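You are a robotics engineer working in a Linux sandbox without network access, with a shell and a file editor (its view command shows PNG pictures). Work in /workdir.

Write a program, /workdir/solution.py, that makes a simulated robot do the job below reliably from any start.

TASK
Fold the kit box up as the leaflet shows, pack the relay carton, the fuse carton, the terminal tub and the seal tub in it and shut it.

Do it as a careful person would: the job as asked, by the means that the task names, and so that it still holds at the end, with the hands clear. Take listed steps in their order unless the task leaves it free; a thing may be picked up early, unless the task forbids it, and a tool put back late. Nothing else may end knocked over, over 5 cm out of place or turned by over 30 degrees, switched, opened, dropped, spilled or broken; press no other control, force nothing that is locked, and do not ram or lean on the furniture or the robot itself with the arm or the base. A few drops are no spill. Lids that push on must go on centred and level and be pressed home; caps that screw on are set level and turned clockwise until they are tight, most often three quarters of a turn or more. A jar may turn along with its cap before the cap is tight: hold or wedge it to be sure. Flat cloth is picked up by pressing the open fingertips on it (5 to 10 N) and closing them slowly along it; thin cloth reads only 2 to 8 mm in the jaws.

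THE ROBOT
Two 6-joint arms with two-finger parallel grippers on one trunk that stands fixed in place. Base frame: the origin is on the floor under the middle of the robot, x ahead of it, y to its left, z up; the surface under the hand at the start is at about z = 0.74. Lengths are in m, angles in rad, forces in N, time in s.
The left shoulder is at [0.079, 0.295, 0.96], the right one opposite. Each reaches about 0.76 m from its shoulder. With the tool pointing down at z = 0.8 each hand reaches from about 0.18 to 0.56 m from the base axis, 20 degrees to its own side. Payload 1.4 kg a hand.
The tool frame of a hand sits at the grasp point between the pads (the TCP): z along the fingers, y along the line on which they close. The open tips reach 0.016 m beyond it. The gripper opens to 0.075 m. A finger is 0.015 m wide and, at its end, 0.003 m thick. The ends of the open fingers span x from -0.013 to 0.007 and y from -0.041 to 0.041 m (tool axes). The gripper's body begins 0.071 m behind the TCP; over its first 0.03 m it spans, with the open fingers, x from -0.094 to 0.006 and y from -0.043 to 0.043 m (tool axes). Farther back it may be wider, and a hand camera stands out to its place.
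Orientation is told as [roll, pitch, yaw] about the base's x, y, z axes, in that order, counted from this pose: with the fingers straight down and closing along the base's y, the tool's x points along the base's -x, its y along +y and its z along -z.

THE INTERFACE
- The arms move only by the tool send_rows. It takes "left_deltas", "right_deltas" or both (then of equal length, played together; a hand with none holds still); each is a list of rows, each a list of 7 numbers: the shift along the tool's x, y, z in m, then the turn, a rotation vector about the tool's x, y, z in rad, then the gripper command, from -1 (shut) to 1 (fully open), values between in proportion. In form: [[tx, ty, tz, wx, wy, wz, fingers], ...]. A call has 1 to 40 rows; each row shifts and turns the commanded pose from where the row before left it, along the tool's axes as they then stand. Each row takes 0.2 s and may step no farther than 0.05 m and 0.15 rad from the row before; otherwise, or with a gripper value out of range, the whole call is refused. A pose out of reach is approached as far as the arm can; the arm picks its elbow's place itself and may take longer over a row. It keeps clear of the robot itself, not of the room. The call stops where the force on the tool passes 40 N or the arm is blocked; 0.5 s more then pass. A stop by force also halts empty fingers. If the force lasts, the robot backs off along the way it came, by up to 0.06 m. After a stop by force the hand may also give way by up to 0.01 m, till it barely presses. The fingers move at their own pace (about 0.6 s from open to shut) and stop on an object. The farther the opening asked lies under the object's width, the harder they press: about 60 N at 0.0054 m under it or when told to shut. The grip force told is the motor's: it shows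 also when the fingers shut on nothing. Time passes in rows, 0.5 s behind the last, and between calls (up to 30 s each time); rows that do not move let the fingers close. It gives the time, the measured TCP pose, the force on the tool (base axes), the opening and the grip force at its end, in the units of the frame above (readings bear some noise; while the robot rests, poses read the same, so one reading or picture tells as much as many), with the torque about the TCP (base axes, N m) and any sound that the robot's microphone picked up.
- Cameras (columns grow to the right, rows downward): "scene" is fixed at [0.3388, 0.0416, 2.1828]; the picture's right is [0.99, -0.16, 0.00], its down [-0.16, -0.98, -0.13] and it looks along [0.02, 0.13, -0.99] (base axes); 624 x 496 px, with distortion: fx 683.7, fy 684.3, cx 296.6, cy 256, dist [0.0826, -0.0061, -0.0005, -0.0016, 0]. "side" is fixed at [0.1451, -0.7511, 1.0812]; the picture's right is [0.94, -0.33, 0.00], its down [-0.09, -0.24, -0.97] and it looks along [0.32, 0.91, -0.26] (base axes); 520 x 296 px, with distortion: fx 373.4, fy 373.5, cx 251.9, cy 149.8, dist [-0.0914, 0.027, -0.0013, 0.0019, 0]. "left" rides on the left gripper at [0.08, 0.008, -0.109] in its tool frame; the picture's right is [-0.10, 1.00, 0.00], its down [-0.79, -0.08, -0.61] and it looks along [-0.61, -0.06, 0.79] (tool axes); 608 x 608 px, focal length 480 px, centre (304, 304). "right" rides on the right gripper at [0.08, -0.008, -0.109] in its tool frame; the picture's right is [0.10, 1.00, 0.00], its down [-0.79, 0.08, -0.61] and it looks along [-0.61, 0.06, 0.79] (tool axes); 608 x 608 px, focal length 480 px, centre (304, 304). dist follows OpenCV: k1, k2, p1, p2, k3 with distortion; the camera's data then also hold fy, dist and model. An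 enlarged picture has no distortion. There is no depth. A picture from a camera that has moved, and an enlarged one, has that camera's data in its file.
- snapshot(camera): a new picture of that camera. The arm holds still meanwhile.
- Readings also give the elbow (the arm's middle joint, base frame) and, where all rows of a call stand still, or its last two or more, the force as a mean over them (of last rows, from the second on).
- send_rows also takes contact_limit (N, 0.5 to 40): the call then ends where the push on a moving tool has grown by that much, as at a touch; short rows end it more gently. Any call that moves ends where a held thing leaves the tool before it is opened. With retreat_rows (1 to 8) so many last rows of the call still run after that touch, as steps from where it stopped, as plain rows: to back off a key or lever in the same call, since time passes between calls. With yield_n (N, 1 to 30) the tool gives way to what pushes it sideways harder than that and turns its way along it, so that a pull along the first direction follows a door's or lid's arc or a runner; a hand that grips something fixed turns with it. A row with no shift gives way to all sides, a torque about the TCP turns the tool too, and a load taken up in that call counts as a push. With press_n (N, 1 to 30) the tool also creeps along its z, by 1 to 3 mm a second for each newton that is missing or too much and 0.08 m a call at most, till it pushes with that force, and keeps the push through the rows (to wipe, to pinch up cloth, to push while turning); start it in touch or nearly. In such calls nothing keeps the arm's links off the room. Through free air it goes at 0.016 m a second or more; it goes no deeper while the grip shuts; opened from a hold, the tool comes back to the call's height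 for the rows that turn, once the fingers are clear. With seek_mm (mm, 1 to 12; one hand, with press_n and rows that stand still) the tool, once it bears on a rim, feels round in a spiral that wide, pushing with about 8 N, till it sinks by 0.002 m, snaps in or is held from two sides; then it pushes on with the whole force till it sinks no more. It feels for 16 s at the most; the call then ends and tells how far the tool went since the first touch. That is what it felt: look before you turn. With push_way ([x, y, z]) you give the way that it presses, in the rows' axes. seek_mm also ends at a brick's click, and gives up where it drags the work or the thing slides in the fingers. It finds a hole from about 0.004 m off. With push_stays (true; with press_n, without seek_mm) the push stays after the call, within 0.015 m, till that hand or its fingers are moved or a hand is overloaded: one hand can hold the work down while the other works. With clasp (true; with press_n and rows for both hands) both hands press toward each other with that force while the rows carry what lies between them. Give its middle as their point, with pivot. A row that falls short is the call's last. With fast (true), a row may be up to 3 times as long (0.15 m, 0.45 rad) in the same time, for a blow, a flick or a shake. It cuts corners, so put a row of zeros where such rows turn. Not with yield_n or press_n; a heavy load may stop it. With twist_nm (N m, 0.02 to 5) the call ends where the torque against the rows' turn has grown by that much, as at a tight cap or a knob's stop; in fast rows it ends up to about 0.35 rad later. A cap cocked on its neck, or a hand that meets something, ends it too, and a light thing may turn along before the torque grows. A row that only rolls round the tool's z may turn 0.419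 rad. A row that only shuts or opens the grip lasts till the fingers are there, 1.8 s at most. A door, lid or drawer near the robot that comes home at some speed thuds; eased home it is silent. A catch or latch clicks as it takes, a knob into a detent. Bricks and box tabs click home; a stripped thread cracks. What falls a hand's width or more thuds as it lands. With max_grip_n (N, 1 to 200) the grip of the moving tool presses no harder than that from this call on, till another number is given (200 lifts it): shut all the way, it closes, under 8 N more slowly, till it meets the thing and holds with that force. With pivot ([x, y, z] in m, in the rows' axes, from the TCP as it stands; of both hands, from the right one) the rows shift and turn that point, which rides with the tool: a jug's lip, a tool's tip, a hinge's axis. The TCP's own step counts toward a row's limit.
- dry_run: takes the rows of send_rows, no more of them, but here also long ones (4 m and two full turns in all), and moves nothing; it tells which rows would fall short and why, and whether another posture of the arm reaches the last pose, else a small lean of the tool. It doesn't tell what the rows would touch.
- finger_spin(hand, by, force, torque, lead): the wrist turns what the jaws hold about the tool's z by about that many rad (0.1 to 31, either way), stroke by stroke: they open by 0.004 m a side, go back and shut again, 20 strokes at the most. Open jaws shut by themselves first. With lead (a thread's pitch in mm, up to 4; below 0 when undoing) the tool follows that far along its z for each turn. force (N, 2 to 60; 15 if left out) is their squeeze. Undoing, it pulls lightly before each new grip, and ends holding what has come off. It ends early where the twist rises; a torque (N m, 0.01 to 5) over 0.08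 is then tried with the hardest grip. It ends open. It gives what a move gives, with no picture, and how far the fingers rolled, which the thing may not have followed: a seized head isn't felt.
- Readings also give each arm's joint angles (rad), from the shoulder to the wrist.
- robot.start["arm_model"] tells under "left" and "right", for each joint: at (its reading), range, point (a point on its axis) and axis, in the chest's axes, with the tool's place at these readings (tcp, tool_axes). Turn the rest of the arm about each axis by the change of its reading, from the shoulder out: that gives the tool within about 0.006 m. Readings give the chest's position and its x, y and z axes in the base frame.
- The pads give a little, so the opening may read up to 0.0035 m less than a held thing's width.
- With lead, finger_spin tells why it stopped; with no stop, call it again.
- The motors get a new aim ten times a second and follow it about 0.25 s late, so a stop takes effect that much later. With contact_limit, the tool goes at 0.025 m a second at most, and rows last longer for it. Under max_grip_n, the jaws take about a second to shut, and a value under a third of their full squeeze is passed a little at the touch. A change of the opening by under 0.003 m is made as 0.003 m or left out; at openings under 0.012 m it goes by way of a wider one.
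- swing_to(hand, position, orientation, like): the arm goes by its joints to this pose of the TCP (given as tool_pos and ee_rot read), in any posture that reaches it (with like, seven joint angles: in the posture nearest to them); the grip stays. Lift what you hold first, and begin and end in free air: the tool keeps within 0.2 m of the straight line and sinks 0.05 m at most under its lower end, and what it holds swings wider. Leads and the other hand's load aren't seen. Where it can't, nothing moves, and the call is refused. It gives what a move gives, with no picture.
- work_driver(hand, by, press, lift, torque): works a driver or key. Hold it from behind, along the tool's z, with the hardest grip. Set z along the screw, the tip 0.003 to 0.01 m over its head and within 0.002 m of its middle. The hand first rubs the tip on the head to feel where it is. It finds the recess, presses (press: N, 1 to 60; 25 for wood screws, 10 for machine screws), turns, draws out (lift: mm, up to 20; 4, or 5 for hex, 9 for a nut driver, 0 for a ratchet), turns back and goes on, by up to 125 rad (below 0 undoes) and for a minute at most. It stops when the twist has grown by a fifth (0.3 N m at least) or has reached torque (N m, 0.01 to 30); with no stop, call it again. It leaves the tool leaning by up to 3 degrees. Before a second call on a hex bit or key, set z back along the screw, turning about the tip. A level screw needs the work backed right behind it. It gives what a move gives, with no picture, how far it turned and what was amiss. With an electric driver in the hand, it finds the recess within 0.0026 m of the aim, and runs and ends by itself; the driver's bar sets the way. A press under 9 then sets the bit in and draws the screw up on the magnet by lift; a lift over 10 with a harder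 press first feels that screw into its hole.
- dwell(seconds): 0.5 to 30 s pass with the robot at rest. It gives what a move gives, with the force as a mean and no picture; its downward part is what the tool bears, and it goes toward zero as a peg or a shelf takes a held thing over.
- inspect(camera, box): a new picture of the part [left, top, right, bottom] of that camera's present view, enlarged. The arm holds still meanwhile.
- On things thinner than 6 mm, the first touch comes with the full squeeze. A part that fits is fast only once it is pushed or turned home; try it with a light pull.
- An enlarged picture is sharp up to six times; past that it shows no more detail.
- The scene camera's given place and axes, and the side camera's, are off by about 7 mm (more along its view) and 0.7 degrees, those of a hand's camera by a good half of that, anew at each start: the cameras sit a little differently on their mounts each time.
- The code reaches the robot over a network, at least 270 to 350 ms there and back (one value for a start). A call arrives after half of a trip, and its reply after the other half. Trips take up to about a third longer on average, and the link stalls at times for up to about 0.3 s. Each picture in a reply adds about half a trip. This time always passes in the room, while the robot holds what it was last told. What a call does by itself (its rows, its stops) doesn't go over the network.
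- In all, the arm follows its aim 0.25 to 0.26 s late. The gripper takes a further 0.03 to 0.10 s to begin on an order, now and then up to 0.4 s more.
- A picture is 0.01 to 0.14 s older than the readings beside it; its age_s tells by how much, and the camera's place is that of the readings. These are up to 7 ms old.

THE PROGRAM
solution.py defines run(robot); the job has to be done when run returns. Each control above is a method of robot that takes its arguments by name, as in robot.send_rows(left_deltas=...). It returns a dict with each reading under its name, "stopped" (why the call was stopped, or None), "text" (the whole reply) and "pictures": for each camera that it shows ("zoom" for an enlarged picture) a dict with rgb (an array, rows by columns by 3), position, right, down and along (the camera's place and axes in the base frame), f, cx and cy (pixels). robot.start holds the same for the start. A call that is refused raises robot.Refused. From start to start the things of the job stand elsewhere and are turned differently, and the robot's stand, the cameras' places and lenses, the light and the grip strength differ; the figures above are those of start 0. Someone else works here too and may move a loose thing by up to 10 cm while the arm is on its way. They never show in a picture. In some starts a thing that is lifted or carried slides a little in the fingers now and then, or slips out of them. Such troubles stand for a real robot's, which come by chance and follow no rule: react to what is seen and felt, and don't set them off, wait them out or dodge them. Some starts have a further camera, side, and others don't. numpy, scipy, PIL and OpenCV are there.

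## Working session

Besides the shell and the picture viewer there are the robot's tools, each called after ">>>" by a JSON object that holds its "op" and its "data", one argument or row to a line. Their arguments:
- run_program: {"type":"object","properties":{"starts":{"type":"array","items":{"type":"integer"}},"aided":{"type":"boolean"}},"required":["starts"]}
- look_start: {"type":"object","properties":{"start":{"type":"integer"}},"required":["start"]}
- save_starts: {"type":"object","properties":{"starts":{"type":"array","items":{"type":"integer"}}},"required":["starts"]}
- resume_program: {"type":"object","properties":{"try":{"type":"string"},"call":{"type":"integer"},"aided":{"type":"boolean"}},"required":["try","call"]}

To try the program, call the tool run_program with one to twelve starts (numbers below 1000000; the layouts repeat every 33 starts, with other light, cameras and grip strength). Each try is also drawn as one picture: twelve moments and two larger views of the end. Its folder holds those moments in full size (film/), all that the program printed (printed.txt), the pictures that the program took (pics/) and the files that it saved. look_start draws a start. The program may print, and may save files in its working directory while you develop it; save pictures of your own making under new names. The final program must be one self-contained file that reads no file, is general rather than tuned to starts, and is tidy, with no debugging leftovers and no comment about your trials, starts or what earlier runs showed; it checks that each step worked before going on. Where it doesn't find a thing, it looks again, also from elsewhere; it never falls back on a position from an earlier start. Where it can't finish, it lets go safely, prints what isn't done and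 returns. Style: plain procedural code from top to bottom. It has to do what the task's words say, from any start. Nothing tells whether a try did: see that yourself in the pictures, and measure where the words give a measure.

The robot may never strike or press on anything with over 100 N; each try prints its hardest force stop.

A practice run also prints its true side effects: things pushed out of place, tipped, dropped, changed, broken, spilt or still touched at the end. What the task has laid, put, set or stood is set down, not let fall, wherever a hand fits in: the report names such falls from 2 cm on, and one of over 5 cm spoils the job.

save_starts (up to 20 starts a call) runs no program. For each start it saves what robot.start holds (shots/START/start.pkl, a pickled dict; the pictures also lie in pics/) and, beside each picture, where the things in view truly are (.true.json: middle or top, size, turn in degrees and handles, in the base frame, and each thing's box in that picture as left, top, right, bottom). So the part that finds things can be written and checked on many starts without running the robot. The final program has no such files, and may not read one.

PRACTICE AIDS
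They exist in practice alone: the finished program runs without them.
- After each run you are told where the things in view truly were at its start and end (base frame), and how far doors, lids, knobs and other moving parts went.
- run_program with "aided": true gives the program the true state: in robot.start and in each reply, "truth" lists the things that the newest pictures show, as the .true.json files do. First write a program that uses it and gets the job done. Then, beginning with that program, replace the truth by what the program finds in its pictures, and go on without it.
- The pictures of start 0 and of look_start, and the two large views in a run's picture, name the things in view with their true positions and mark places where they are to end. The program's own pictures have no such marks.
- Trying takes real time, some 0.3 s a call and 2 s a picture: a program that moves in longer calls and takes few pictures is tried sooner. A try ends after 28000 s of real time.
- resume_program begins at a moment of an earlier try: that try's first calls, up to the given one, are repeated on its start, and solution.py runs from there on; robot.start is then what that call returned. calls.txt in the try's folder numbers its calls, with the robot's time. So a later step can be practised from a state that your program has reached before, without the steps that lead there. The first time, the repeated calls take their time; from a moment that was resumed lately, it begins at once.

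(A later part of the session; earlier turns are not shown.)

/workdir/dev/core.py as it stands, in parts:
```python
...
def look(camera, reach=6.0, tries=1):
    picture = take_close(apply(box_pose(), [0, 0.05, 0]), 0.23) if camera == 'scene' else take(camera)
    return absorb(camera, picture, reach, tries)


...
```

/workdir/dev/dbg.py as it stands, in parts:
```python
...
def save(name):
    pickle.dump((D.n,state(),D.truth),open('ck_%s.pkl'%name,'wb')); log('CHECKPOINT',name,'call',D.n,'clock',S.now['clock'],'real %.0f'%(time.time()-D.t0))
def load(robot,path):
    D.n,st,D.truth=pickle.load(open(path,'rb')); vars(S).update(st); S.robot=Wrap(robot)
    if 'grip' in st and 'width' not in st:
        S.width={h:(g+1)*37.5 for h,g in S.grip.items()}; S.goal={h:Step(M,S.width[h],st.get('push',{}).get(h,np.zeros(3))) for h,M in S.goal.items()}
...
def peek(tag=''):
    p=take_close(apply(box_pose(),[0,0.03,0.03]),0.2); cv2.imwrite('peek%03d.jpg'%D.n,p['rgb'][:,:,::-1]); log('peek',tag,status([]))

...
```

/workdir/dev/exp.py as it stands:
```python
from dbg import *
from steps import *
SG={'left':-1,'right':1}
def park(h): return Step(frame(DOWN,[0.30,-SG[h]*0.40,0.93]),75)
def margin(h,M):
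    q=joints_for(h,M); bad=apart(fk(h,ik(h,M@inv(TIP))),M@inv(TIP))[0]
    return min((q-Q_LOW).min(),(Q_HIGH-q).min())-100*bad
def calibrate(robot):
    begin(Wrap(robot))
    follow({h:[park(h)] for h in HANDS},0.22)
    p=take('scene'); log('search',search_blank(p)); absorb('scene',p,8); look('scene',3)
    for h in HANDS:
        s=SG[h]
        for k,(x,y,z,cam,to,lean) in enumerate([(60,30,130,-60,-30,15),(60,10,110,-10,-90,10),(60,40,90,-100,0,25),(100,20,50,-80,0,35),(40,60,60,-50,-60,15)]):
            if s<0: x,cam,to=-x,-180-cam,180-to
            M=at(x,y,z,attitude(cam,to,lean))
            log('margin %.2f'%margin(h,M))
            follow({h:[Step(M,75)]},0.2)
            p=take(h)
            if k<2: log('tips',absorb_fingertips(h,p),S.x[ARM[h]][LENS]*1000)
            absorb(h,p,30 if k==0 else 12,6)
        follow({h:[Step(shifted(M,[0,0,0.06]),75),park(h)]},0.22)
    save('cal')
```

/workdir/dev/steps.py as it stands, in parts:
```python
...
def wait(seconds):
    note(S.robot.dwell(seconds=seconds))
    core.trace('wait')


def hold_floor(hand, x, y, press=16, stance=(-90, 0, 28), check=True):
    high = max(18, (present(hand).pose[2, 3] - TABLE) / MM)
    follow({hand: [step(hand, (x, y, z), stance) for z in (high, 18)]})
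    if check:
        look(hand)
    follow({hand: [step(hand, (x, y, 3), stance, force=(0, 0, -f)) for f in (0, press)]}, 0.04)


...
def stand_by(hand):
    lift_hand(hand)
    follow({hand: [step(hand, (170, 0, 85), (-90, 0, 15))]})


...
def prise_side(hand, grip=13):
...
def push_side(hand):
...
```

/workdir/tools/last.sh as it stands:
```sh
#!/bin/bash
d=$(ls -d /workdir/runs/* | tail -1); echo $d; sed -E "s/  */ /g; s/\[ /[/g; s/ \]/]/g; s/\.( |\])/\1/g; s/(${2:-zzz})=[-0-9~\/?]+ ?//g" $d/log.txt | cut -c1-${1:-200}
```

View /workdir/view/leaf.png

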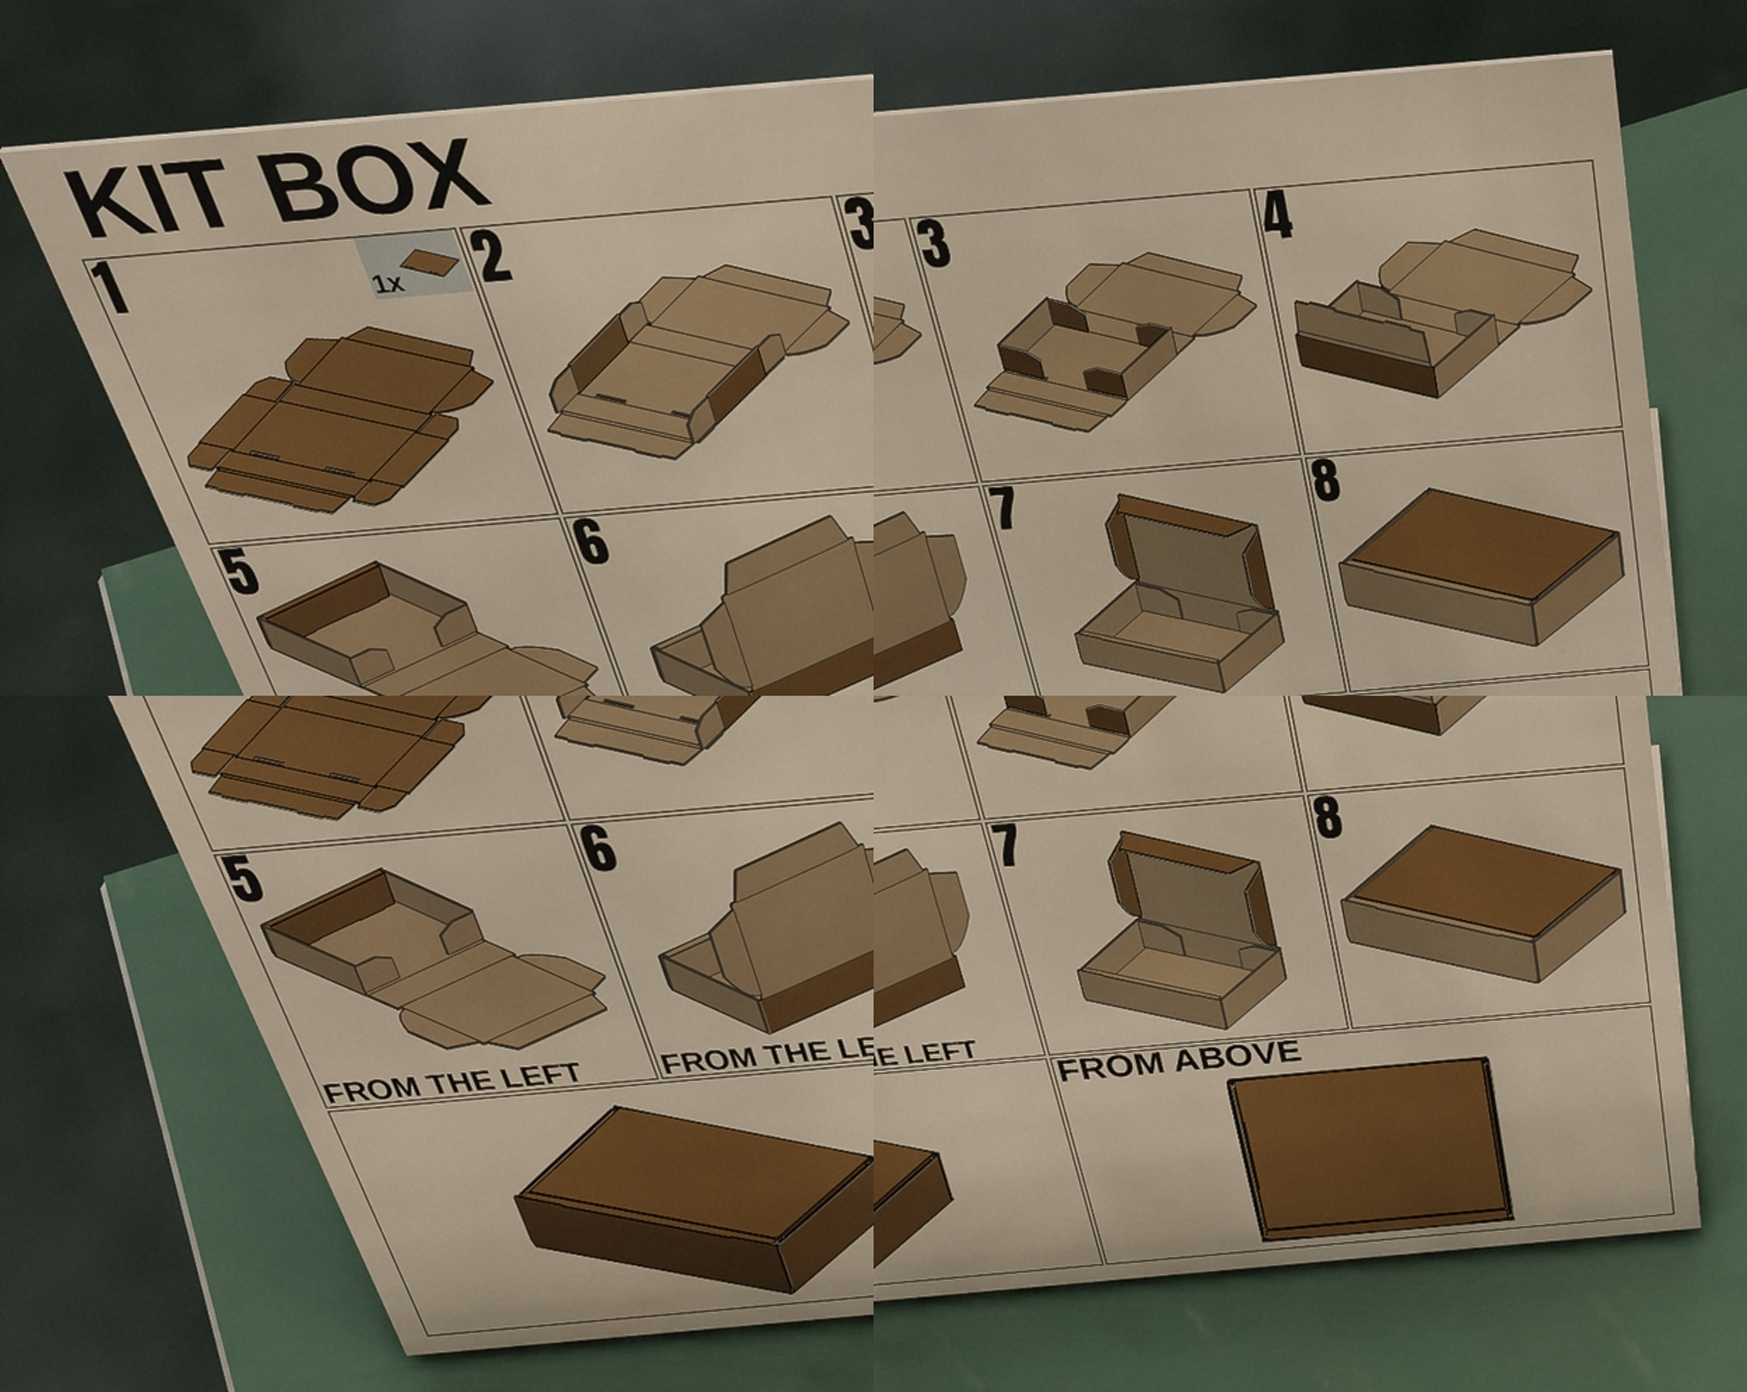

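```bash
cd /workdir; cat tools/plans.py; python3 - <<'E'
import json,glob
for s in range(33):
    f=glob.glob(f'shots/{s}/pics/*scene*.true.json')
    t=json.load(open(f[0]))
    t=t if isinstance(t,list) else t.get('things',t)
    d={x['name']:x for x in t}
    b=d['kit box']
    print(s,[round(v*1000) for v in b['centre'][:2]],round(b['yaw']),' '.join('%s(%d,%d)'%(n[:4],d[n]['centre'][0]*1000,d[n]['centre'][1]*1000) for n in('relay carton','fuse carton','terminal tub','seal tub') if n in d))
E
tools/last.sh 200 | tail -30
```

```text
import sys,glob,pickle,json; sys.path.insert(0,'/workdir/dev')
from core import *
class R: pass
ims=[]
for s in range(33):
    r=R(); r.start=pickle.load(open(f'shots/{s}/start.pkl','rb')); begin(r)
    p=r.start['pictures']['scene']
    u,X=plan_view('scene',p,TABLE,(0.5,0),0.65,0.004)
    im=cv2.remap(p['rgb'][:,:,::-1].copy(),u,None,cv2.INTER_LINEAR)  # rows y, cols x
    _,red,blue,light=hues('scene',p)
    g=cv2.remap((((red<-0.13)&(red>-0.42)&(abs(blue+.17)<.2)&(light>0.6))*1.0).astype(np.float32),u,None,cv2.INTER_LINEAR)>0.5
    g=cv2.morphologyEx(g.astype(np.uint8),cv2.MORPH_OPEN,np.ones((3,3)))
    n,lab,st,_=cv2.connectedComponentsWithStats(g); g=np.isin(lab,1+np.nonzero(st[1:,4]>1500)[0])
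    ys,xs=np.nonzero(g); rect=cv2.minAreaRect(X[ys,xs,:2].astype(np.float32)); c=cv2.boxPoints(rect)
    c=c[np.argsort(c[:,0])][:2]; ang=np.degrees(np.arctan((c[1,0]-c[0,0])/(c[1,1]-c[0,1]))); x0=c[0,0]-c[0,1]*np.tan(np.radians(ang))
    T=json.load(open(f'shots/{s}/pics/000_scene.true.json'))['things']; b=[t for t in T if t['name']=='kit box']
    print(s,'edge x0 %.3f ang %.0f'%(x0,ang),'y %.2f %.2f'%tuple(sorted(c[:,1])),b and (b[0]['centre'][:2],b[0]['yaw']))
    im=np.ascontiguousarray(im.transpose(1,0,2)[::-1,::-1][45:255])
    cv2.putText(im,str(s),(3,14),0,.5,(0,255,255),1); cv2.drawMarker(im,(162,int((1.15-0.4)/.004)-45),(0,0,255),0,8)
    ims.append(im)
while len(ims)%5: ims.append(ims[0]*0)
cv2.imwrite('view/plans.png',np.vstack([np.hstack(ims[i:i+5]) for i in range(0,len(ims),5)]))
0 [438, 17] -58 rela(480,281) fuse(291,241) term(332,-215) seal(605,-96)
1 [365, -138] -94 rela(379,165) fuse(418,97) term(453,-335) seal(360,-313)
2 [444, 12] -74 rela(414,278) fuse(516,301) term(356,-194) seal(526,-250)
3 [423, -36] -80 rela(474,204) fuse(354,131) term(435,-233) seal(307,-234)
4 [365, -86] -95 rela(383,110) fuse(391,245) term(304,-295) seal(492,-377)
5 [506, -106] -107 rela(564,178) fuse(348,57) term(306,-270) seal(373,-349)
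6 [479, -29] 4 rela(337,228) fuse(478,318) term(305,-255) seal(629,-216)
7 [510, 34] 63 rela(406,397) fuse(512,310) term(542,-211) seal(362,-172)
8 [429, -50] -77 rela(413,197) fuse(369,124) term(423,-262) seal(575,-207)
9 [389, -26] 170 rela(490,198) fuse(403,290) term(491,-348) seal(296,-348)
10 [446, -79] -85 rela(315,139) fuse(383,135) term(546,-310) seal(387,-278)
11 [421, -98] -110 rela(316,98) fuse(440,95) term(487,-398) seal(307,-311)
12 [395, -71] -67 rela(469,170) fuse(388,239) term(587,-222) seal(331,-324)
13 [466, -166] 33 rela(527,93) fuse(441,222) term(442,-395) seal(375,-433)
14 [354, -181] -135 rela(291,42) fuse(310,263) term(287,-400) seal(253,-337)
15 [414, -96] -93 rela(433,107) fuse(311,100) term(375,-299) seal(272,-447)
16 [447, -102] -82 rela(556,115) fuse(442,126) term(388,-416) seal(458,-302)
17 [509, -171] -92 rela(469,67) fuse(340,31) term(418,-348) seal(516,-498)
18 [511, -34] 72 rela(543,194) fuse(495,266) term(584,-355) seal(489,-255)
19 [405, -37] -110 rela(340,198) fuse(485,197) term(308,-235) seal(402,-244)
20 [426, 176] -131 rela(456,409) fuse(321,402) term(479,-131) seal(584,-93)
21 [379, -38] -118 rela(502,129) fuse(385,182) term(269,-250) seal(399,-343)
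22 [318, -168] -92 rela(382,103) fuse(232,50) term(250,-416) seal(489,-402)
23 [423, 29] -113 rela(249,201) fuse(412,371) term(438,-219) seal(313,-192)
24 [393, 37] -81 rela(569,239) fuse(562,323) term(363,-221) seal(435,-215)
25 [471, 41] -94 rela(504,287) fuse(420,232) term(626,-196) seal(540,-163)
26 [513, -129] 103 rela(459,85) fuse(599,238) term(485,-427) seal(498,-367)
27 [465, -220] -90 rela(461,196) fuse(349,18) term(410,-432) seal(274,-354)
28 [297, -100] -95 rela(507,176) fuse(341,222) term(382,-380) seal(431,-296)
29 [449, 27] -107 rela(457,205) fuse(367,242) term(333,-176) seal(541,-216)
30 [370, -126] -115 rela(413,96) fuse(271,190) term(327,-334) seal(354,-423)
31 [449, -89] -93 rela(554,172) fuse(398,132) term(496,-476) seal(479,-356)
32 [481, -219] -82 rela(382,-25) fuse(535,153) term(316,-363) seal(316,-473)
[206] hem_wing R[79 118.2 88] e[11 5.5 -7] F[8 6 -1] w30 | lside=92 lfe=90 rbe=89 lbe=88 front=89 top=83 inner=96 back=57 lid=22 rwing=64 (398 7 741 y-88 t0)
[207] hem_wing R[71.2 114.8 90.1] e[15.2 9.7 -7.7] F[10 7 -2] w27 | lside=92 lfe=90 rbe=89 lbe=89 front=89 top=83 inner=96 back=63 lid=23 rwing=64 (402 10 741 y-85 t0)
[208] hem_wing R[70.9 115.3 88.6] e[15.9 9.8 -9.2] F[8 7 -2] w18 | lside=92 lfe=90 rbe=89 lbe=88 front=89 top=83 inner=96 back=60 lid=23 rwing=64 (402 10 741 y-85 t0)
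[209] wait | lside=92 lfe=90 rbe=89 lbe=88 front=89 top=83 inner=96 back=61 lid=23 rwing=64 (403 11 741 y-84 t0) t603 real 40
[210] hem_wing R[135.3 122 88.7] e[0.3 -0.8 -1.4] F[-2 -6 1] w33 | rside=89 lside=92 lfe=90 rbe=89 lbe=88 front=89 top=83 inner=96 back=40 rwing=64 (403 11 741 y-84 t0)
[211] wait | rside=89 lside=92 lfe=90 rbe=89 lbe=88 front=89 top=83 inner=96 back=40 rwing=64 (403 11 741 y-84 t0) t608 real 47
[212] peek | rside=89 lside=92 lfe=90 rbe=89 lbe=88 front=89 top=83 inner=96 back=40 rwing=64 (403 11 741 y-84 t0)
[213] lift_hand L[-34 -11.7 85.4] e[-2.2 0.5 0.4] F[0 0 -2] w0 | lside=92 lfe=90 rbe=89 lbe=88 front=89 top=83 inner=96 back=40 rwing=64 lwing=63 (403 11 741 y-84 t0)
[214] stand_by L[-170.6 -0.3 82.2] e[-0.6 -0.3 -2.8] F[1 -5 0] w0 | rside=89 lside=92 lfe=90 rbe=89 lbe=88 back=40 lid=20 rwing=64 lwing=63 flap=79 (403 11 741 y-84 t0)
[215] lift_hand R[135.8 123.5 89.6] e[0.8 0.6 -0.5] F[-1 -5 2] w33 | rside=89 lside=92 lfe=90 rbe=89 lbe=88 back=40 lid=20 rwing=64 lwing=63 flap=79 (403 11 741 y-84 t0)
[216] stand_by R[171 2.2 83.3] e[1 2.2 -1.7] F[0 -3 1] w0 | rside=89 lside=92 lfe=90 rbe=89 lbe=88 front=89 top=83 inner=96 rwing=64 lwing=63 (403 11 741 y-84 t0)
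[217] look scene False fit 0.15 n 490 0.1s jump box [391.2 4.2] -89.1 (403 11 741 y-84 t0) rside=88~0/89 lside=88~0/92 rfe=90~2/? lfe=90~2/90 rbe=89~2/89 lbe=87~2/88 front=90~1/89 top=83~2/83 inner=96
[217] CHECKPOINT hem1 call 217 clock 621.0 real 57
[218] hold_floor R[32.6 -14.3 14.8] e[0.6 -2.3 -3.2] F[0 0 2] w0 | rside=89 lside=92 lfe=90 rbe=89 lbe=88 front=89 top=83 inner=96 back=40 lwing=63 (403 11 741 y-84 t0)
[219] hold_floor R[38.7 -21.1 -1.5] e[6.7 -9.1 -4.5] F[0 -1 24] w0 | rside=89 lside=92 lfe=90 rbe=89 lbe=88 front=89 top=83 inner=96 back=40 lwing=63 (403 11 741 y-84 t0)
[220] hem_wing L[-134.8 126.4 89.5] e[0.2 1.7 0.3] F[2 0 2] w32 | rside=89 lside=92 lfe=90 rbe=89 lbe=88 front=89 top=83 inner=96 back=40 lwing=63 (403 11 741 y-84 t0)
[221] look left False fit 0.40 n 92 0.1s jump [0 0 0] box [391.2 4.2] -89.1 (403 11 741 y-84 t0) rside=88~0/89 lside=88~0/92 rfe=90~2/? lfe=90~2/? rbe=89~2/89 lbe=87~2/88 front=90~1/89 top=83~2/83 inn
[222] hem_wing L[-98.3 115.5 88.6] e[-11.3 1.9 -6.1] F[-7 5 -1] w32 | rside=89 rbe=89 lbe=88 front=89 top=83 inner=96 back=58 lid=22 lwing=64 flap=79 (403 11 741 y-84 t0)
[223] hem_wing L[-54.8 109 93.1] e[13.2 -3.7 -1.9] F[-2 5 -2] w29 | rside=89 rbe=89 lbe=89 front=89 top=83 inner=96 back=75 lid=26 lwing=64 flap=79 (414 1 741 y-93 t0)
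[224] hem_wing L[-41.5 101.7 101.2] e[14.5 -3.4 3.4] F[-2 7 -2] w26 | rside=89 rbe=89 lbe=89 front=89 top=83 inner=96 back=77 lid=28 lwing=64 flap=79 (414 1 741 y-93 t0)
[225] hem_wing L[-41.2 102.3 103.4] e[13.8 -3.3 5.6] F[0 4 -2] w18 | rside=89 rbe=89 lbe=89 front=89 top=83 inner=96 back=75 lid=28 lwing=64 flap=79 (414 1 741 y-93 t0)
[226] wait | rside=89 rbe=89 lbe=89 front=89 top=83 inner=96 back=75 lid=28 lwing=64 flap=79 (414 1 741 y-93 t0) t654 real 92
[227] hem_wing L[-134.5 122 90.5] e[0.5 -0.9 0.4] F[1 -5 1] w32 | rside=89 lside=92 rbe=89 lbe=88 front=89 top=83 inner=96 back=40 lid=20 lwing=64 (414 1 741 y-93 t0)
[228] lift_hand L[-135.1 122.4 89.7] e[-0.1 -0.4 -0.4] F[0 0 0] w32 | rside=89 lside=92 rbe=89 lbe=88 front=89 top=83 inner=96 back=40 lid=20 lwing=64 (414 1 741 y-93 t0)
[229] stand_by L[-169.8 -0.5 86] e[0.2 -0.5 1] F[0 -4 0] w0 | rside=89 lside=92 rbe=89 lbe=88 front=89 top=83 inner=96 back=40 rwing=64 lwing=64 (414 1 741 y-93 t0)
[230] lift_hand R[33.5 -8.2 84.7] e[1.5 3.8 -0.3] F[-1 1 -2] w0 | rside=89 lside=92 rbe=89 lbe=88 front=89 top=83 inner=96 back=40 lid=20 rwing=64 (414 1 741 y-93 t0)
[231] stand_by R[171.9 -0.1 82.8] e[1.9 -0.1 -2.2] F[0 -3 0] w0 | rside=89 lside=92 rbe=89 lbe=88 front=89 top=83 inner=96 back=40 rwing=64 lwing=64 (414 1 741 y-93 t0)
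[232] look scene False fit 0.13 n 492 0.1s jump box [391.2 4.2] -89.1 (414 1 741 y-93 t0) rside=88~0/89 lside=88~0/92 rfe=90~2/? lfe=90~2/? rbe=89~2/89 lbe=87~2/88 front=90~1/89 top=83~2/83 inner=96~2
[233] peek | rside=89 lside=92 rbe=89 lbe=88 front=89 top=83 inner=96 back=40 rwing=64 lwing=64 (414 1 741 y-93 t0)
[233] CHECKPOINT hem2 call 233 clock 669.4 real 109
```

View /workdir/view/plans.png

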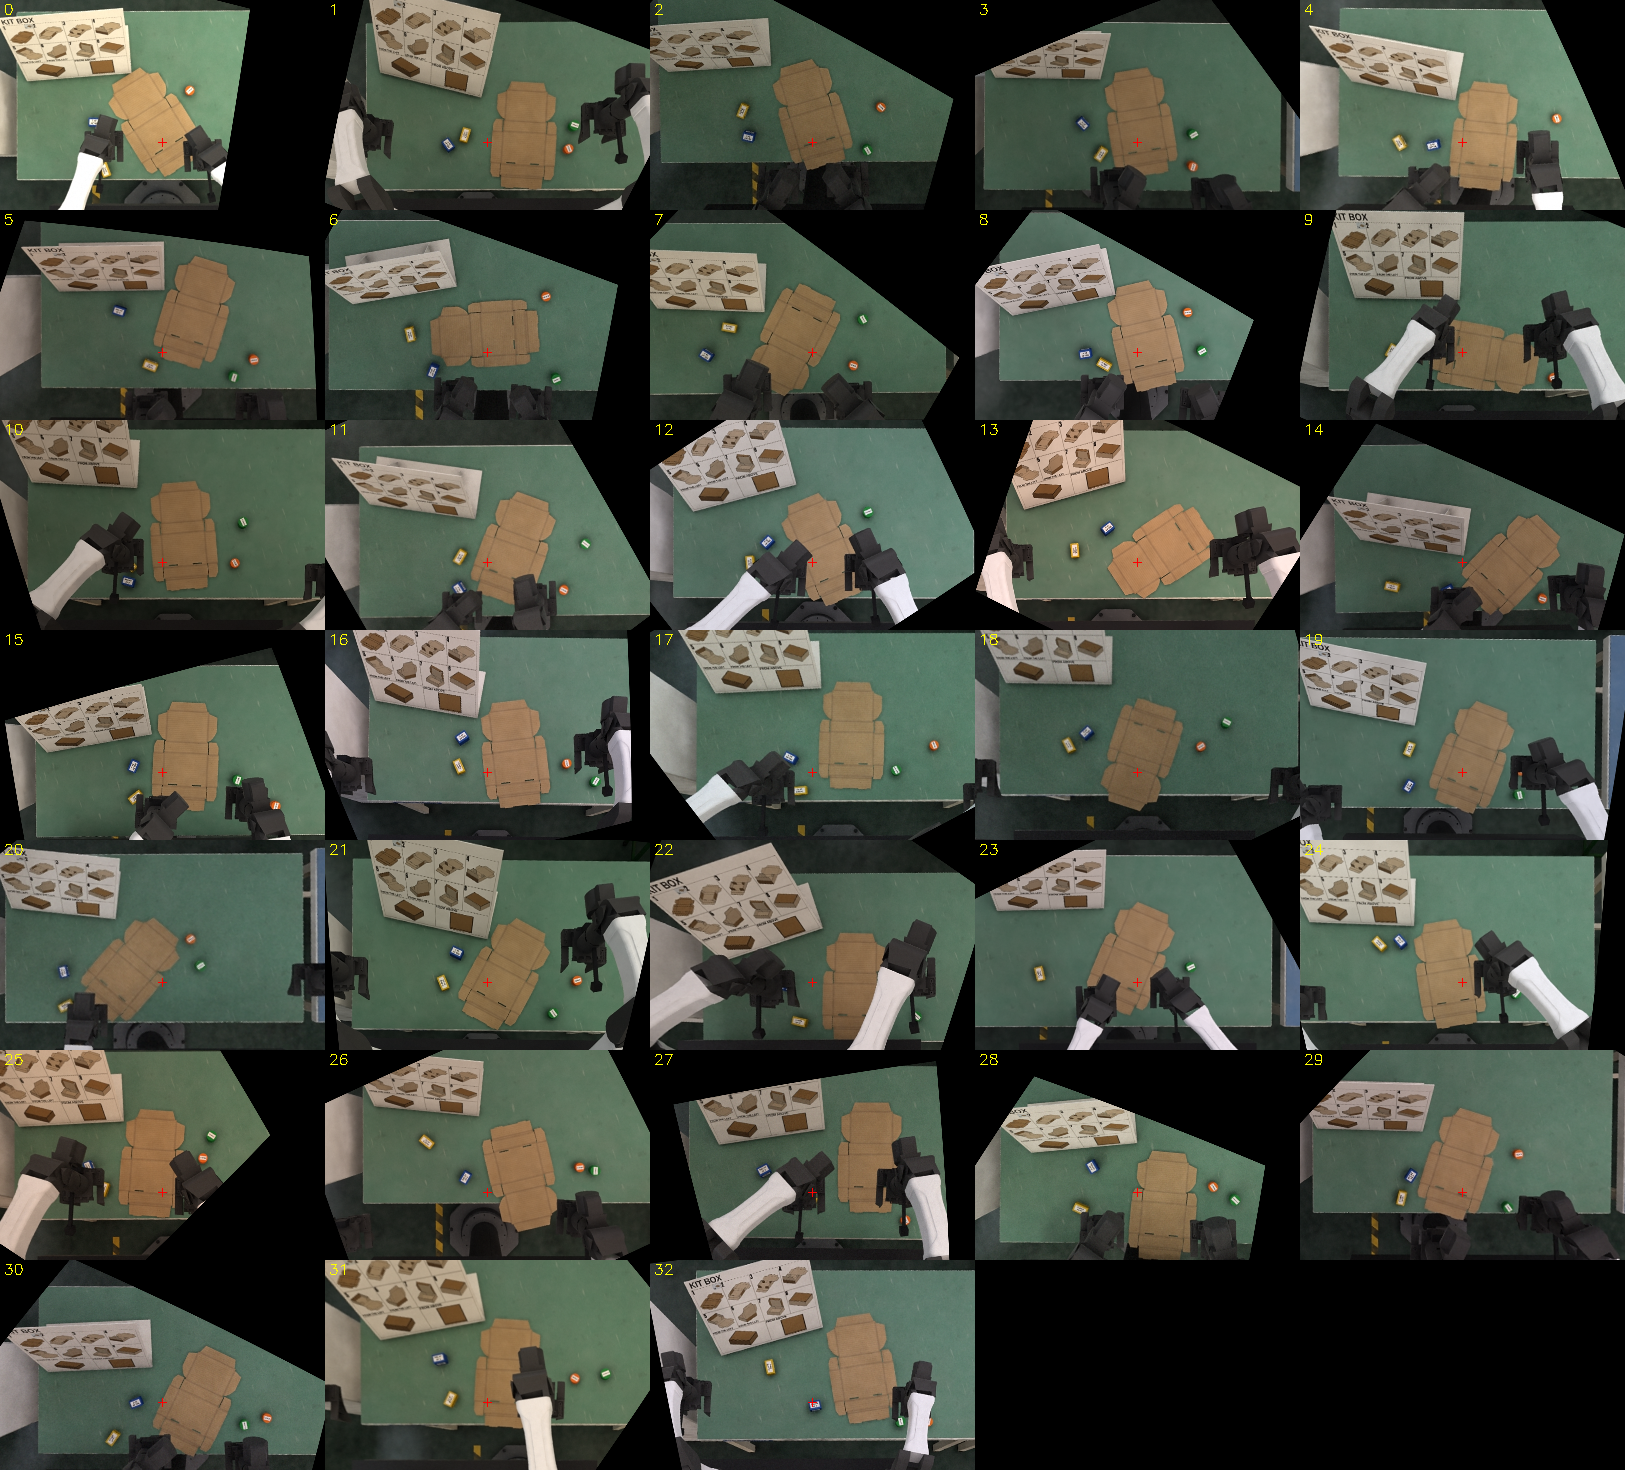

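```bash
cd /workdir; cat > solution.py <<'E'
import sys; sys.path.insert(0,'/workdir/dev')
from exp import *
def run(robot):
    calibrate(robot)
    hold_floor('left', 34, 0, 20)
    prise_side('right'); wait(1)
    push_side('right'); wait(1); peek(); wait(20); peek()
    stand_by('left'); stand_by('right'); look('scene',10); save('side')
E
```

```text
(no output)
```

>>> {"op": "run_program", "data": {
  "starts": [3,8,10,29],
  "aided": true
}}

```text
start 3: the program ran to its end; ended at 141 s after 50 calls; force stops 0; side effects: none; picture: runs/046_start3/film.png
truly, at the start (base frame, m): kit box middle [0.423, -0.036, 0.741], turned -80.0 degrees; relay carton middle [0.474, 0.204, 0.755], turned 44.0 degrees; kit box inside top [0.425, -0.035, 0.743], turned -80.0 degrees; fuse carton middle [0.354, 0.131, 0.75], turned 147.0 degrees; terminal tub middle [0.435, -0.233, 0.753], turned -59.0 degrees; seal tub middle [0.307, -0.234, 0.751], turned -17.0 degrees; kit box left front ear middle [0.315, 0.055, 0.741], turned to -0.0 degrees (shut 90.0, open 0.0); kit box left side middle [0.404, 0.071, 0.741], turned to 0.0 degrees (shut 90.0, open 0.0); kit box right front ear middle [0.353, -0.158, 0.741], turned to -0.0 degrees (shut 90.0, open 0.0); kit box inner wall middle [0.287, -0.059, 0.741], turned to 0.0 degrees (shut 90.0, open 0.0); kit box wall top middle [0.312, -0.055, 0.741], turned to -0.0 degrees (shut 90.0, open 0.0); kit box front wall middle [0.336, -0.051, 0.741], turned to -0.0 degrees (shut 90.0, open 0.0); kit box left back ear middle [0.491, 0.086, 0.741], turned to 0.0 degrees (shut 90.0, open 0.0); kit box right side middle [0.442, -0.142, 0.741], turned to 0.0 degrees (shut 90.0, open 0.0); kit box back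 wall middle [0.51, -0.021, 0.741], turned to -0.0 degrees (shut 90.0, open 0.0); kit box right back ear middle [0.528, -0.127, 0.741], turned to 0.0 degrees (shut 90.0, open 0.0)
truly, at the end (base frame, m): kit box middle [0.423, -0.035, 0.742], turned -80.0 degrees; relay carton middle [0.474, 0.204, 0.755], turned 44.0 degrees; kit box inside top [0.425, -0.035, 0.743], turned -80.0 degrees; fuse carton middle [0.354, 0.131, 0.75], turned 147.0 degrees; terminal tub middle [0.435, -0.233, 0.753], turned -59.0 degrees; seal tub middle [0.307, -0.234, 0.751], turned -17.0 degrees; kit box right side middle [0.438, -0.122, 0.763], turned to 85.6 degrees (shut 90.0, open 0.0); kit box left side middle [0.404, 0.072, 0.742], turned to 0.0 degrees (shut 90.0, open 0.0); kit box right back ear middle [0.525, -0.11, 0.763], turned to -8.8 degrees (shut 90.0, open 0.0); kit box right front ear middle [0.351, -0.142, 0.763], turned to -8.8 degrees (shut 90.0, open 0.0); kit box left back ear middle [0.49, 0.087, 0.742], turned to 0.0 degrees (shut 90.0, open 0.0); kit box left front ear middle [0.315, 0.056, 0.742], turned to -0.0 degrees (shut 90.0, open 0.0); kit box left lid wing middle [0.577, 0.092, 0.742], turned to 0.0 degrees (shut 90.0, open 0.0); kit box right lid wing middle [0.611, -0.101, 0.742], turned to -0.0 degrees (shut 90.0, open 0.0); kit box back wall middle [0.51, -0.02, 0.742], turned to 0.0 degrees (shut 90.0, open 0.0); kit box front wall middle [0.336, -0.05, 0.742], turned to 0.0 degrees (shut 90.0, open 0.0)
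truly, parts that move: kit box left front ear turns from 90 (shut) to 0 (open) degrees: -0 at the start, -0 to -0 on the way, -0 at the end; kit box left side turns from 90 (shut) to 0 (open) degrees: 0 at the start, 0 to 0 on the way, 0 at the end; kit box right front ear turns from 90 (shut) to 0 (open) degrees: -0 at the start, -21.5 to -0 on the way, -8.8 at the end; kit box inner wall turns from 90 (shut) to 0 (open) degrees: 0 at the start, 0 to 0 on the way, -0 at the end; kit box wall top turns from 90 (shut) to 0 (open) degrees: -0 at the start, -0 to -0 on the way, -0 at the end; kit box front wall turns from 90 (shut) to 0 (open) degrees: -0 at the start, -0 to -0 on the way, 0 at the end; kit box left back ear turns from 90 (shut) to 0 (open) degrees: 0 at the start, 0 to 0 on the way, 0 at the end; kit box right side turns from 90 (shut) to 0 (open) degrees: 0 at the start, 0 to 143.6 on the way, 85.6 at the end

start 8: the program ran to its end; ended at 138 s after 50 calls; force stops 0; side effects: none; picture: runs/046_start8/film.png
truly, at the start (base frame, m): kit box middle [0.429, -0.05, 0.741], turned -77.0 degrees; relay carton middle [0.413, 0.197, 0.755], turned 99.0 degrees; kit box inside top [0.43, -0.049, 0.743], turned -77.0 degrees; fuse carton middle [0.369, 0.124, 0.75], turned -120.0 degrees; terminal tub middle [0.423, -0.262, 0.753], turned 120.0 degrees; seal tub middle [0.575, -0.207, 0.751], turned 97.0 degrees; kit box left front ear middle [0.316, 0.035, 0.741], turned to -0.0 degrees (shut 90.0, open 0.0); kit box left side middle [0.404, 0.056, 0.741], turned to 0.0 degrees (shut 90.0, open 0.0); kit box front wall middle [0.343, -0.069, 0.741], turned to -0.0 degrees (shut 90.0, open 0.0); kit box left back ear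 middle [0.49, 0.075, 0.741], turned to 0.0 degrees (shut 90.0, open 0.0); kit box wall top middle [0.318, -0.075, 0.741], turned to -0.0 degrees (shut 90.0, open 0.0); kit box right front ear middle [0.365, -0.175, 0.741], turned to -0.0 degrees (shut 90.0, open 0.0); kit box inner wall middle [0.294, -0.081, 0.741], turned to -0.0 degrees (shut 90.0, open 0.0); kit box right side middle [0.453, -0.155, 0.741], turned to 0.0 degrees (shut 90.0, open 0.0); kit box back wall middle [0.515, -0.03, 0.741], turned to -0.0 degrees (shut 90.0, open 0.0); kit box left lid wing middle [0.576, 0.085, 0.741], turned to 0.0 degrees (shut 90.0, open 0.0)
truly, at the end (base frame, m): kit box middle [0.429, -0.049, 0.742], turned -77.0 degrees; relay carton middle [0.413, 0.197, 0.755], turned 99.0 degrees; kit box inside top [0.43, -0.049, 0.743], turned -77.0 degrees; fuse carton middle [0.369, 0.124, 0.75], turned -120.0 degrees; terminal tub middle [0.423, -0.262, 0.753], turned 120.0 degrees; seal tub middle [0.575, -0.207, 0.751], turned 97.0 degrees; kit box right side middle [0.449, -0.135, 0.763], turned to 86.2 degrees (shut 90.0, open 0.0); kit box left side middle [0.404, 0.056, 0.742], turned to 0.0 degrees (shut 90.0, open 0.0); kit box right back ear middle [0.534, -0.12, 0.763], turned to -10.5 degrees (shut 90.0, open 0.0); kit box left back ear middle [0.49, 0.076, 0.742], turned to 0.0 degrees (shut 90.0, open 0.0); kit box right front ear middle [0.362, -0.16, 0.763], turned to -10.5 degrees (shut 90.0, open 0.0); kit box left front ear middle [0.316, 0.035, 0.742], turned to -0.0 degrees (shut 90.0, open 0.0); kit box left lid wing middle [0.576, 0.085, 0.742], turned to 0.0 degrees (shut 90.0, open 0.0); kit box right lid wing middle [0.62, -0.105, 0.742],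 turned to -0.0 degrees (shut 90.0, open 0.0); kit box back wall middle [0.515, -0.029, 0.742], turned to 0.0 degrees (shut 90.0, open 0.0); kit box front wall middle [0.343, -0.069, 0.742], turned to 0.0 degrees (shut 90.0, open 0.0)
truly, parts that move: kit box left front ear turns from 90 (shut) to 0 (open) degrees: -0 at the start, -0 to -0 on the way, -0 at the end; kit box left side turns from 90 (shut) to 0 (open) degrees: 0 at the start, 0 to 0 on the way, 0 at the end; kit box front wall turns from 90 (shut) to 0 (open) degrees: -0 at the start, -0 to -0 on the way, 0 at the end; kit box left back ear turns from 90 (shut) to 0 (open) degrees: 0 at the start, 0 to 0 on the way, 0 at the end; kit box wall top turns from 90 (shut) to 0 (open) degrees: -0 at the start, -0 to -0 on the way, -0 at the end; kit box right front ear turns from 90 (shut) to 0 (open) degrees: -0 at the start, -24.2 to -0 on the way, -10.5 at the end; kit box inner wall turns from 90 (shut) to 0 (open) degrees: -0 at the start, -0 to -0 on the way, -0 at the end; kit box right side turns from 90 (shut) to 0 (open) degrees: 0 at the start, 0 to 144.6 on the way, 86.2 at the end

start 10: the program ran to its end; ended at 142 s after 50 calls; force stops 0; side effects: none; picture: runs/046_start10/film.png
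truly, at the start (base frame, m): kit box middle [0.446, -0.079, 0.741], turned -85.0 degrees; relay carton middle [0.315, 0.139, 0.755], turned -105.0 degrees; kit box inside top [0.448, -0.079, 0.743], turned -85.0 degrees; fuse carton middle [0.383, 0.135, 0.75], turned 44.0 degrees; terminal tub middle [0.546, -0.31, 0.753], turned 24.0 degrees; seal tub middle [0.387, -0.278, 0.751], turned 27.0 degrees; kit box left front ear middle [0.348, 0.022, 0.741], turned to -0.0 degrees (shut 90.0, open 0.0); kit box left side middle [0.438, 0.029, 0.741], turned to 0.0 degrees (shut 90.0, open 0.0); kit box wall top middle [0.333, -0.088, 0.741], turned to -0.0 degrees (shut 90.0, open 0.0); kit box inner wall middle [0.309, -0.09, 0.741], turned to 0.0 degrees (shut 90.0, open 0.0); kit box front wall middle [0.358, -0.086, 0.741], turned to -0.0 degrees (shut 90.0, open 0.0); kit box left back ear middle [0.525, 0.036, 0.741], turned to 0.0 degrees (shut 90.0, open 0.0); kit box back wall middle [0.534, -0.072, 0.741], turned to -0.0 degrees (shut 90.0, open 0.0); kit box right front ear middle [0.365, -0.194, 0.741], turned to -0.0 degrees (shut 90.0, open 0.0); kit box left lid wing middle [0.612, 0.033, 0.741], turned to 0.0 degrees (shut 90.0, open 0.0); kit box right side middle [0.455, -0.187, 0.741], turned to 0.0 degrees (shut 90.0, open 0.0)
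truly, at the end (base frame, m): kit box middle [0.447, -0.078, 0.742], turned -85.0 degrees; relay carton middle [0.315, 0.139, 0.755], turned -105.0 degrees; kit box inside top [0.448, -0.078, 0.743], turned -85.0 degrees; fuse carton middle [0.383, 0.135, 0.75], turned 44.0 degrees; terminal tub middle [0.546, -0.31, 0.753], turned 24.0 degrees; seal tub middle [0.387, -0.278, 0.751], turned 27.0 degrees; kit box right side middle [0.454, -0.166, 0.763], turned to 87.4 degrees (shut 90.0, open 0.0); kit box left side middle [0.438, 0.029, 0.742], turned to 0.0 degrees (shut 90.0, open 0.0); kit box right back ear middle [0.541, -0.164, 0.763], turned to -13.3 degrees (shut 90.0, open 0.0); kit box right front ear middle [0.365, -0.179, 0.763], turned to -13.3 degrees (shut 90.0, open 0.0); kit box left front ear middle [0.348, 0.022, 0.742], turned to -0.0 degrees (shut 90.0, open 0.0); kit box left back ear middle [0.525, 0.036, 0.742], turned to 0.0 degrees (shut 90.0, open 0.0); kit box right lid wing middle [0.628, -0.162, 0.742], turned to -0.0 degrees (shut 90.0, open 0.0); kit box back wall middle [0.535, -0.071, 0.742], turned to 0.0 degrees (shut 90.0, open 0.0); kit box front wall middle [0.359, -0.086, 0.742], turned to 0.0 degrees (shut 90.0, open 0.0); kit box left lid wing middle [0.612, 0.033, 0.742], turned to 0.0 degrees (shut 90.0, open 0.0)
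truly, parts that move: kit box left front ear turns from 90 (shut) to 0 (open) degrees: -0 at the start, -0 to -0 on the way, -0 at the end; kit box left side turns from 90 (shut) to 0 (open) degrees: 0 at the start, 0 to 0 on the way, 0 at the end; kit box wall top turns from 90 (shut) to 0 (open) degrees: -0 at the start, -0 to -0 on the way, -0 at the end; kit box inner wall turns from 90 (shut) to 0 (open) degrees: 0 at the start, 0 to 0 on the way, -0 at the end; kit box front wall turns from 90 (shut) to 0 (open) degrees: -0 at the start, -0 to -0 on the way, 0 at the end; kit box left back ear turns from 90 (shut) to 0 (open) degrees: 0 at the start, 0 to 0 on the way, 0 at the end; kit box back wall turns from 90 (shut) to 0 (open) degrees: -0 at the start, -0 to -0 on the way, 0 at the end; kit box right front ear turns from 90 (shut) to 0 (open) degrees: -0 at the start, -27.9 to -0 on the way, -13.3 at the end

start 29: the program crashed; ended at 48 s after 26 calls; force stops 0; side effects: none; picture: runs/046_start29/film.png
truly, at the start (base frame, m): kit box middle [0.449, 0.027, 0.741], turned -107.0 degrees; relay carton middle [0.457, 0.205, 0.755], turned -33.0 degrees; kit box inside top [0.451, 0.026, 0.743], turned -107.0 degrees; fuse carton middle [0.367, 0.242, 0.75], turned -13.0 degrees; terminal tub middle [0.333, -0.176, 0.753], turned 36.0 degrees; seal tub middle [0.541, -0.216, 0.751], turned -82.0 degrees; kit box right side middle [0.417, -0.077, 0.741], turned to 0.0 degrees (shut 90.0, open 0.0); kit box right front ear middle [0.331, -0.05, 0.741], turned to -0.0 degrees (shut 90.0, open 0.0); kit box right back ear middle [0.501, -0.102, 0.741], turned to 0.0 degrees (shut 90.0, open 0.0); kit box left front ear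 middle [0.395, 0.157, 0.741], turned to -0.0 degrees (shut 90.0, open 0.0); kit box inner wall middle [0.318, 0.067, 0.741], turned to -0.0 degrees (shut 90.0, open 0.0); kit box wall top middle [0.341, 0.06, 0.741], turned to -0.0 degrees (shut 90.0, open 0.0); kit box front wall middle [0.365, 0.053, 0.741], turned to -0.0 degrees (shut 90.0, open 0.0); kit box right lid wing middle [0.587, -0.118, 0.741], turned to 0.0 degrees (shut 90.0, open 0.0); kit box back wall middle [0.534, 0.001, 0.741], turned to -0.0 degrees (shut 90.0, open 0.0); kit box left side middle [0.481, 0.13, 0.741], turned to 0.0 degrees (shut 90.0, open 0.0)
truly, at the end (base frame, m): kit box middle [0.449, 0.027, 0.741], turned -107.0 degrees; relay carton middle [0.457, 0.205, 0.755], turned -33.0 degrees; kit box inside top [0.451, 0.026, 0.743], turned -107.0 degrees; fuse carton middle [0.367, 0.242, 0.75], turned -13.0 degrees; terminal tub middle [0.333, -0.176, 0.753], turned 36.0 degrees; seal tub middle [0.541, -0.216, 0.751], turned -82.0 degrees; kit box left side middle [0.481, 0.13, 0.741], turned to 0.0 degrees (shut 90.0, open 0.0); kit box front wall middle [0.365, 0.053, 0.741], turned to -0.0 degrees (shut 90.0, open 0.0); kit box back wall middle [0.534, 0.001, 0.741], turned to -0.0 degrees (shut 90.0, open 0.0); kit box left front ear middle [0.395, 0.157, 0.741], turned to -0.0 degrees (shut 90.0, open 0.0); kit box left back ear middle [0.565, 0.104, 0.741], turned to 0.0 degrees (shut 90.0, open 0.0); kit box wall top middle [0.341, 0.06, 0.741], turned to -0.0 degrees (shut 90.0, open 0.0); kit box inner wall middle [0.318, 0.067, 0.741], turned to -0.0 degrees (shut 90.0, open 0.0); kit box right side middle [0.417, -0.077, 0.741], turned to 0.0 degrees (shut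 90.0, open 0.0); kit box right front ear middle [0.331, -0.05, 0.741], turned to -0.0 degrees (shut 90.0, open 0.0); kit box right back ear middle [0.501, -0.102, 0.741], turned to 0.0 degrees (shut 90.0, open 0.0)
truly, parts that move: kit box right side turns from 90 (shut) to 0 (open) degrees: 0 at the start, 0 to 0 on the way, 0 at the end; kit box right front ear turns from 90 (shut) to 0 (open) degrees: -0 at the start, -0 to -0 on the way, -0 at the end; kit box right back ear turns from 90 (shut) to 0 (open) degrees: 0 at the start, 0 to 0 on the way, 0 at the end; kit box left front ear turns from 90 (shut) to 0 (open) degrees: -0 at the start, -0 to -0 on the way, -0 at the end; kit box inner wall turns from 90 (shut) to 0 (open) degrees: -0 at the start, -0 to -0 on the way, -0 at the end; kit box wall top turns from 90 (shut) to 0 (open) degrees: -0 at the start, -0 to -0 on the way, -0 at the end; kit box front wall turns from 90 (shut) to 0 (open) degrees: -0 at the start, -0 to -0 on the way, -0 at the end; kit box right lid wing turns from 90 (shut) to 0 (open) degrees: 0 at the start, 0 to 0 on the way, 0 at the end
short
```

```bash
cd /workdir; for d in $(ls -d runs/* | tail -4); do echo $d; sed -E "s/  */ /g" $d/log.txt | grep -E "wait|peek|CHECK|STOP|TEXT|False" | cut -c1-170; done
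```

```text
runs/046_start10
[7] tips False [ 1.9 0.5 -2.4 -1. 1.6 -0.8]
[7] look left False fit 0.11 n 529 0.9s jump [0. 0. 0.] box [448.3 -84. ] -85.5 (446 -79 741 y-85 t0) 
[9] look left False fit 0.10 n 417 0.9s jump [0. 0. 0.] box [448.3 -84. ] -85.5 (446 -79 741 y-85 t0) 
[25] CHECKPOINT cal call 25 clock 48.4 real 46
[37] wait | rside=9 (446 -79 741 y-85 t0) t74 real 83
[40] wait | rside=146 rfe=-28 rbe=-28 (447 -78 741 y-85 t0) t106 real 129
[42] wait | rside=87 rfe=-13 rbe=-13 (447 -78 741 y-85 t0) t111 real 136
[43] peek | rside=87 rfe=-13 rbe=-13 (447 -78 741 y-85 t0)
[44] wait | rside=87 rfe=-13 rbe=-13 (447 -78 741 y-85 t0) t133 real 162
[45] peek | rside=87 rfe=-13 rbe=-13 (447 -78 741 y-85 t0)
[50] CHECKPOINT side call 50 clock 140.9 real 171
runs/046_start29
[25] CHECKPOINT cal call 25 clock 44.9 real 40
[26] TEXT ['left hand out of reach, approached as far as the arm can: row 13 (row 13: joint 4 at its end (1 is at the shoulder); short by 0.009 m and 0.017 rad)']
runs/046_start3
[25] CHECKPOINT cal call 25 clock 47.3 real 43
[37] wait | rside=8 (423 -35 741 y-80 t0) t73 real 78
[40] wait | rside=144 rfe=-22 rbe=-22 (423 -35 741 y-80 t0) t106 real 125
[42] wait | rside=86 rfe=-9 rbe=-9 (423 -35 741 y-80 t0) t111 real 132
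[43] peek | rside=86 rfe=-9 rbe=-9 (423 -35 741 y-80 t0)
[44] wait | rside=86 rfe=-9 rbe=-9 (423 -35 741 y-80 t0) t132 real 161
[45] peek | rside=86 rfe=-9 rbe=-9 (423 -35 741 y-80 t0)
[50] CHECKPOINT side call 50 clock 140.8 real 170
runs/046_start8
[25] CHECKPOINT cal call 25 clock 45.4 real 41
[37] wait | rside=7 (429 -49 741 y-77 t0) t70 real 76
[40] wait | rside=145 rfe=-24 rbe=-24 (429 -49 741 y-77 t0) t103 real 123
[42] wait | rside=86 rfe=-10 rbe=-10 (429 -49 741 y-77 t0) t108 real 130
[43] peek | rside=86 rfe=-10 rbe=-10 (429 -49 741 y-77 t0)
[44] wait | rside=86 rfe=-10 rbe=-10 (429 -49 741 y-77 t0) t129 real 157
[45] peek | rside=86 rfe=-10 rbe=-10 (429 -49 741 y-77 t0)
[50] CHECKPOINT side call 50 clock 137.7 real 166
```

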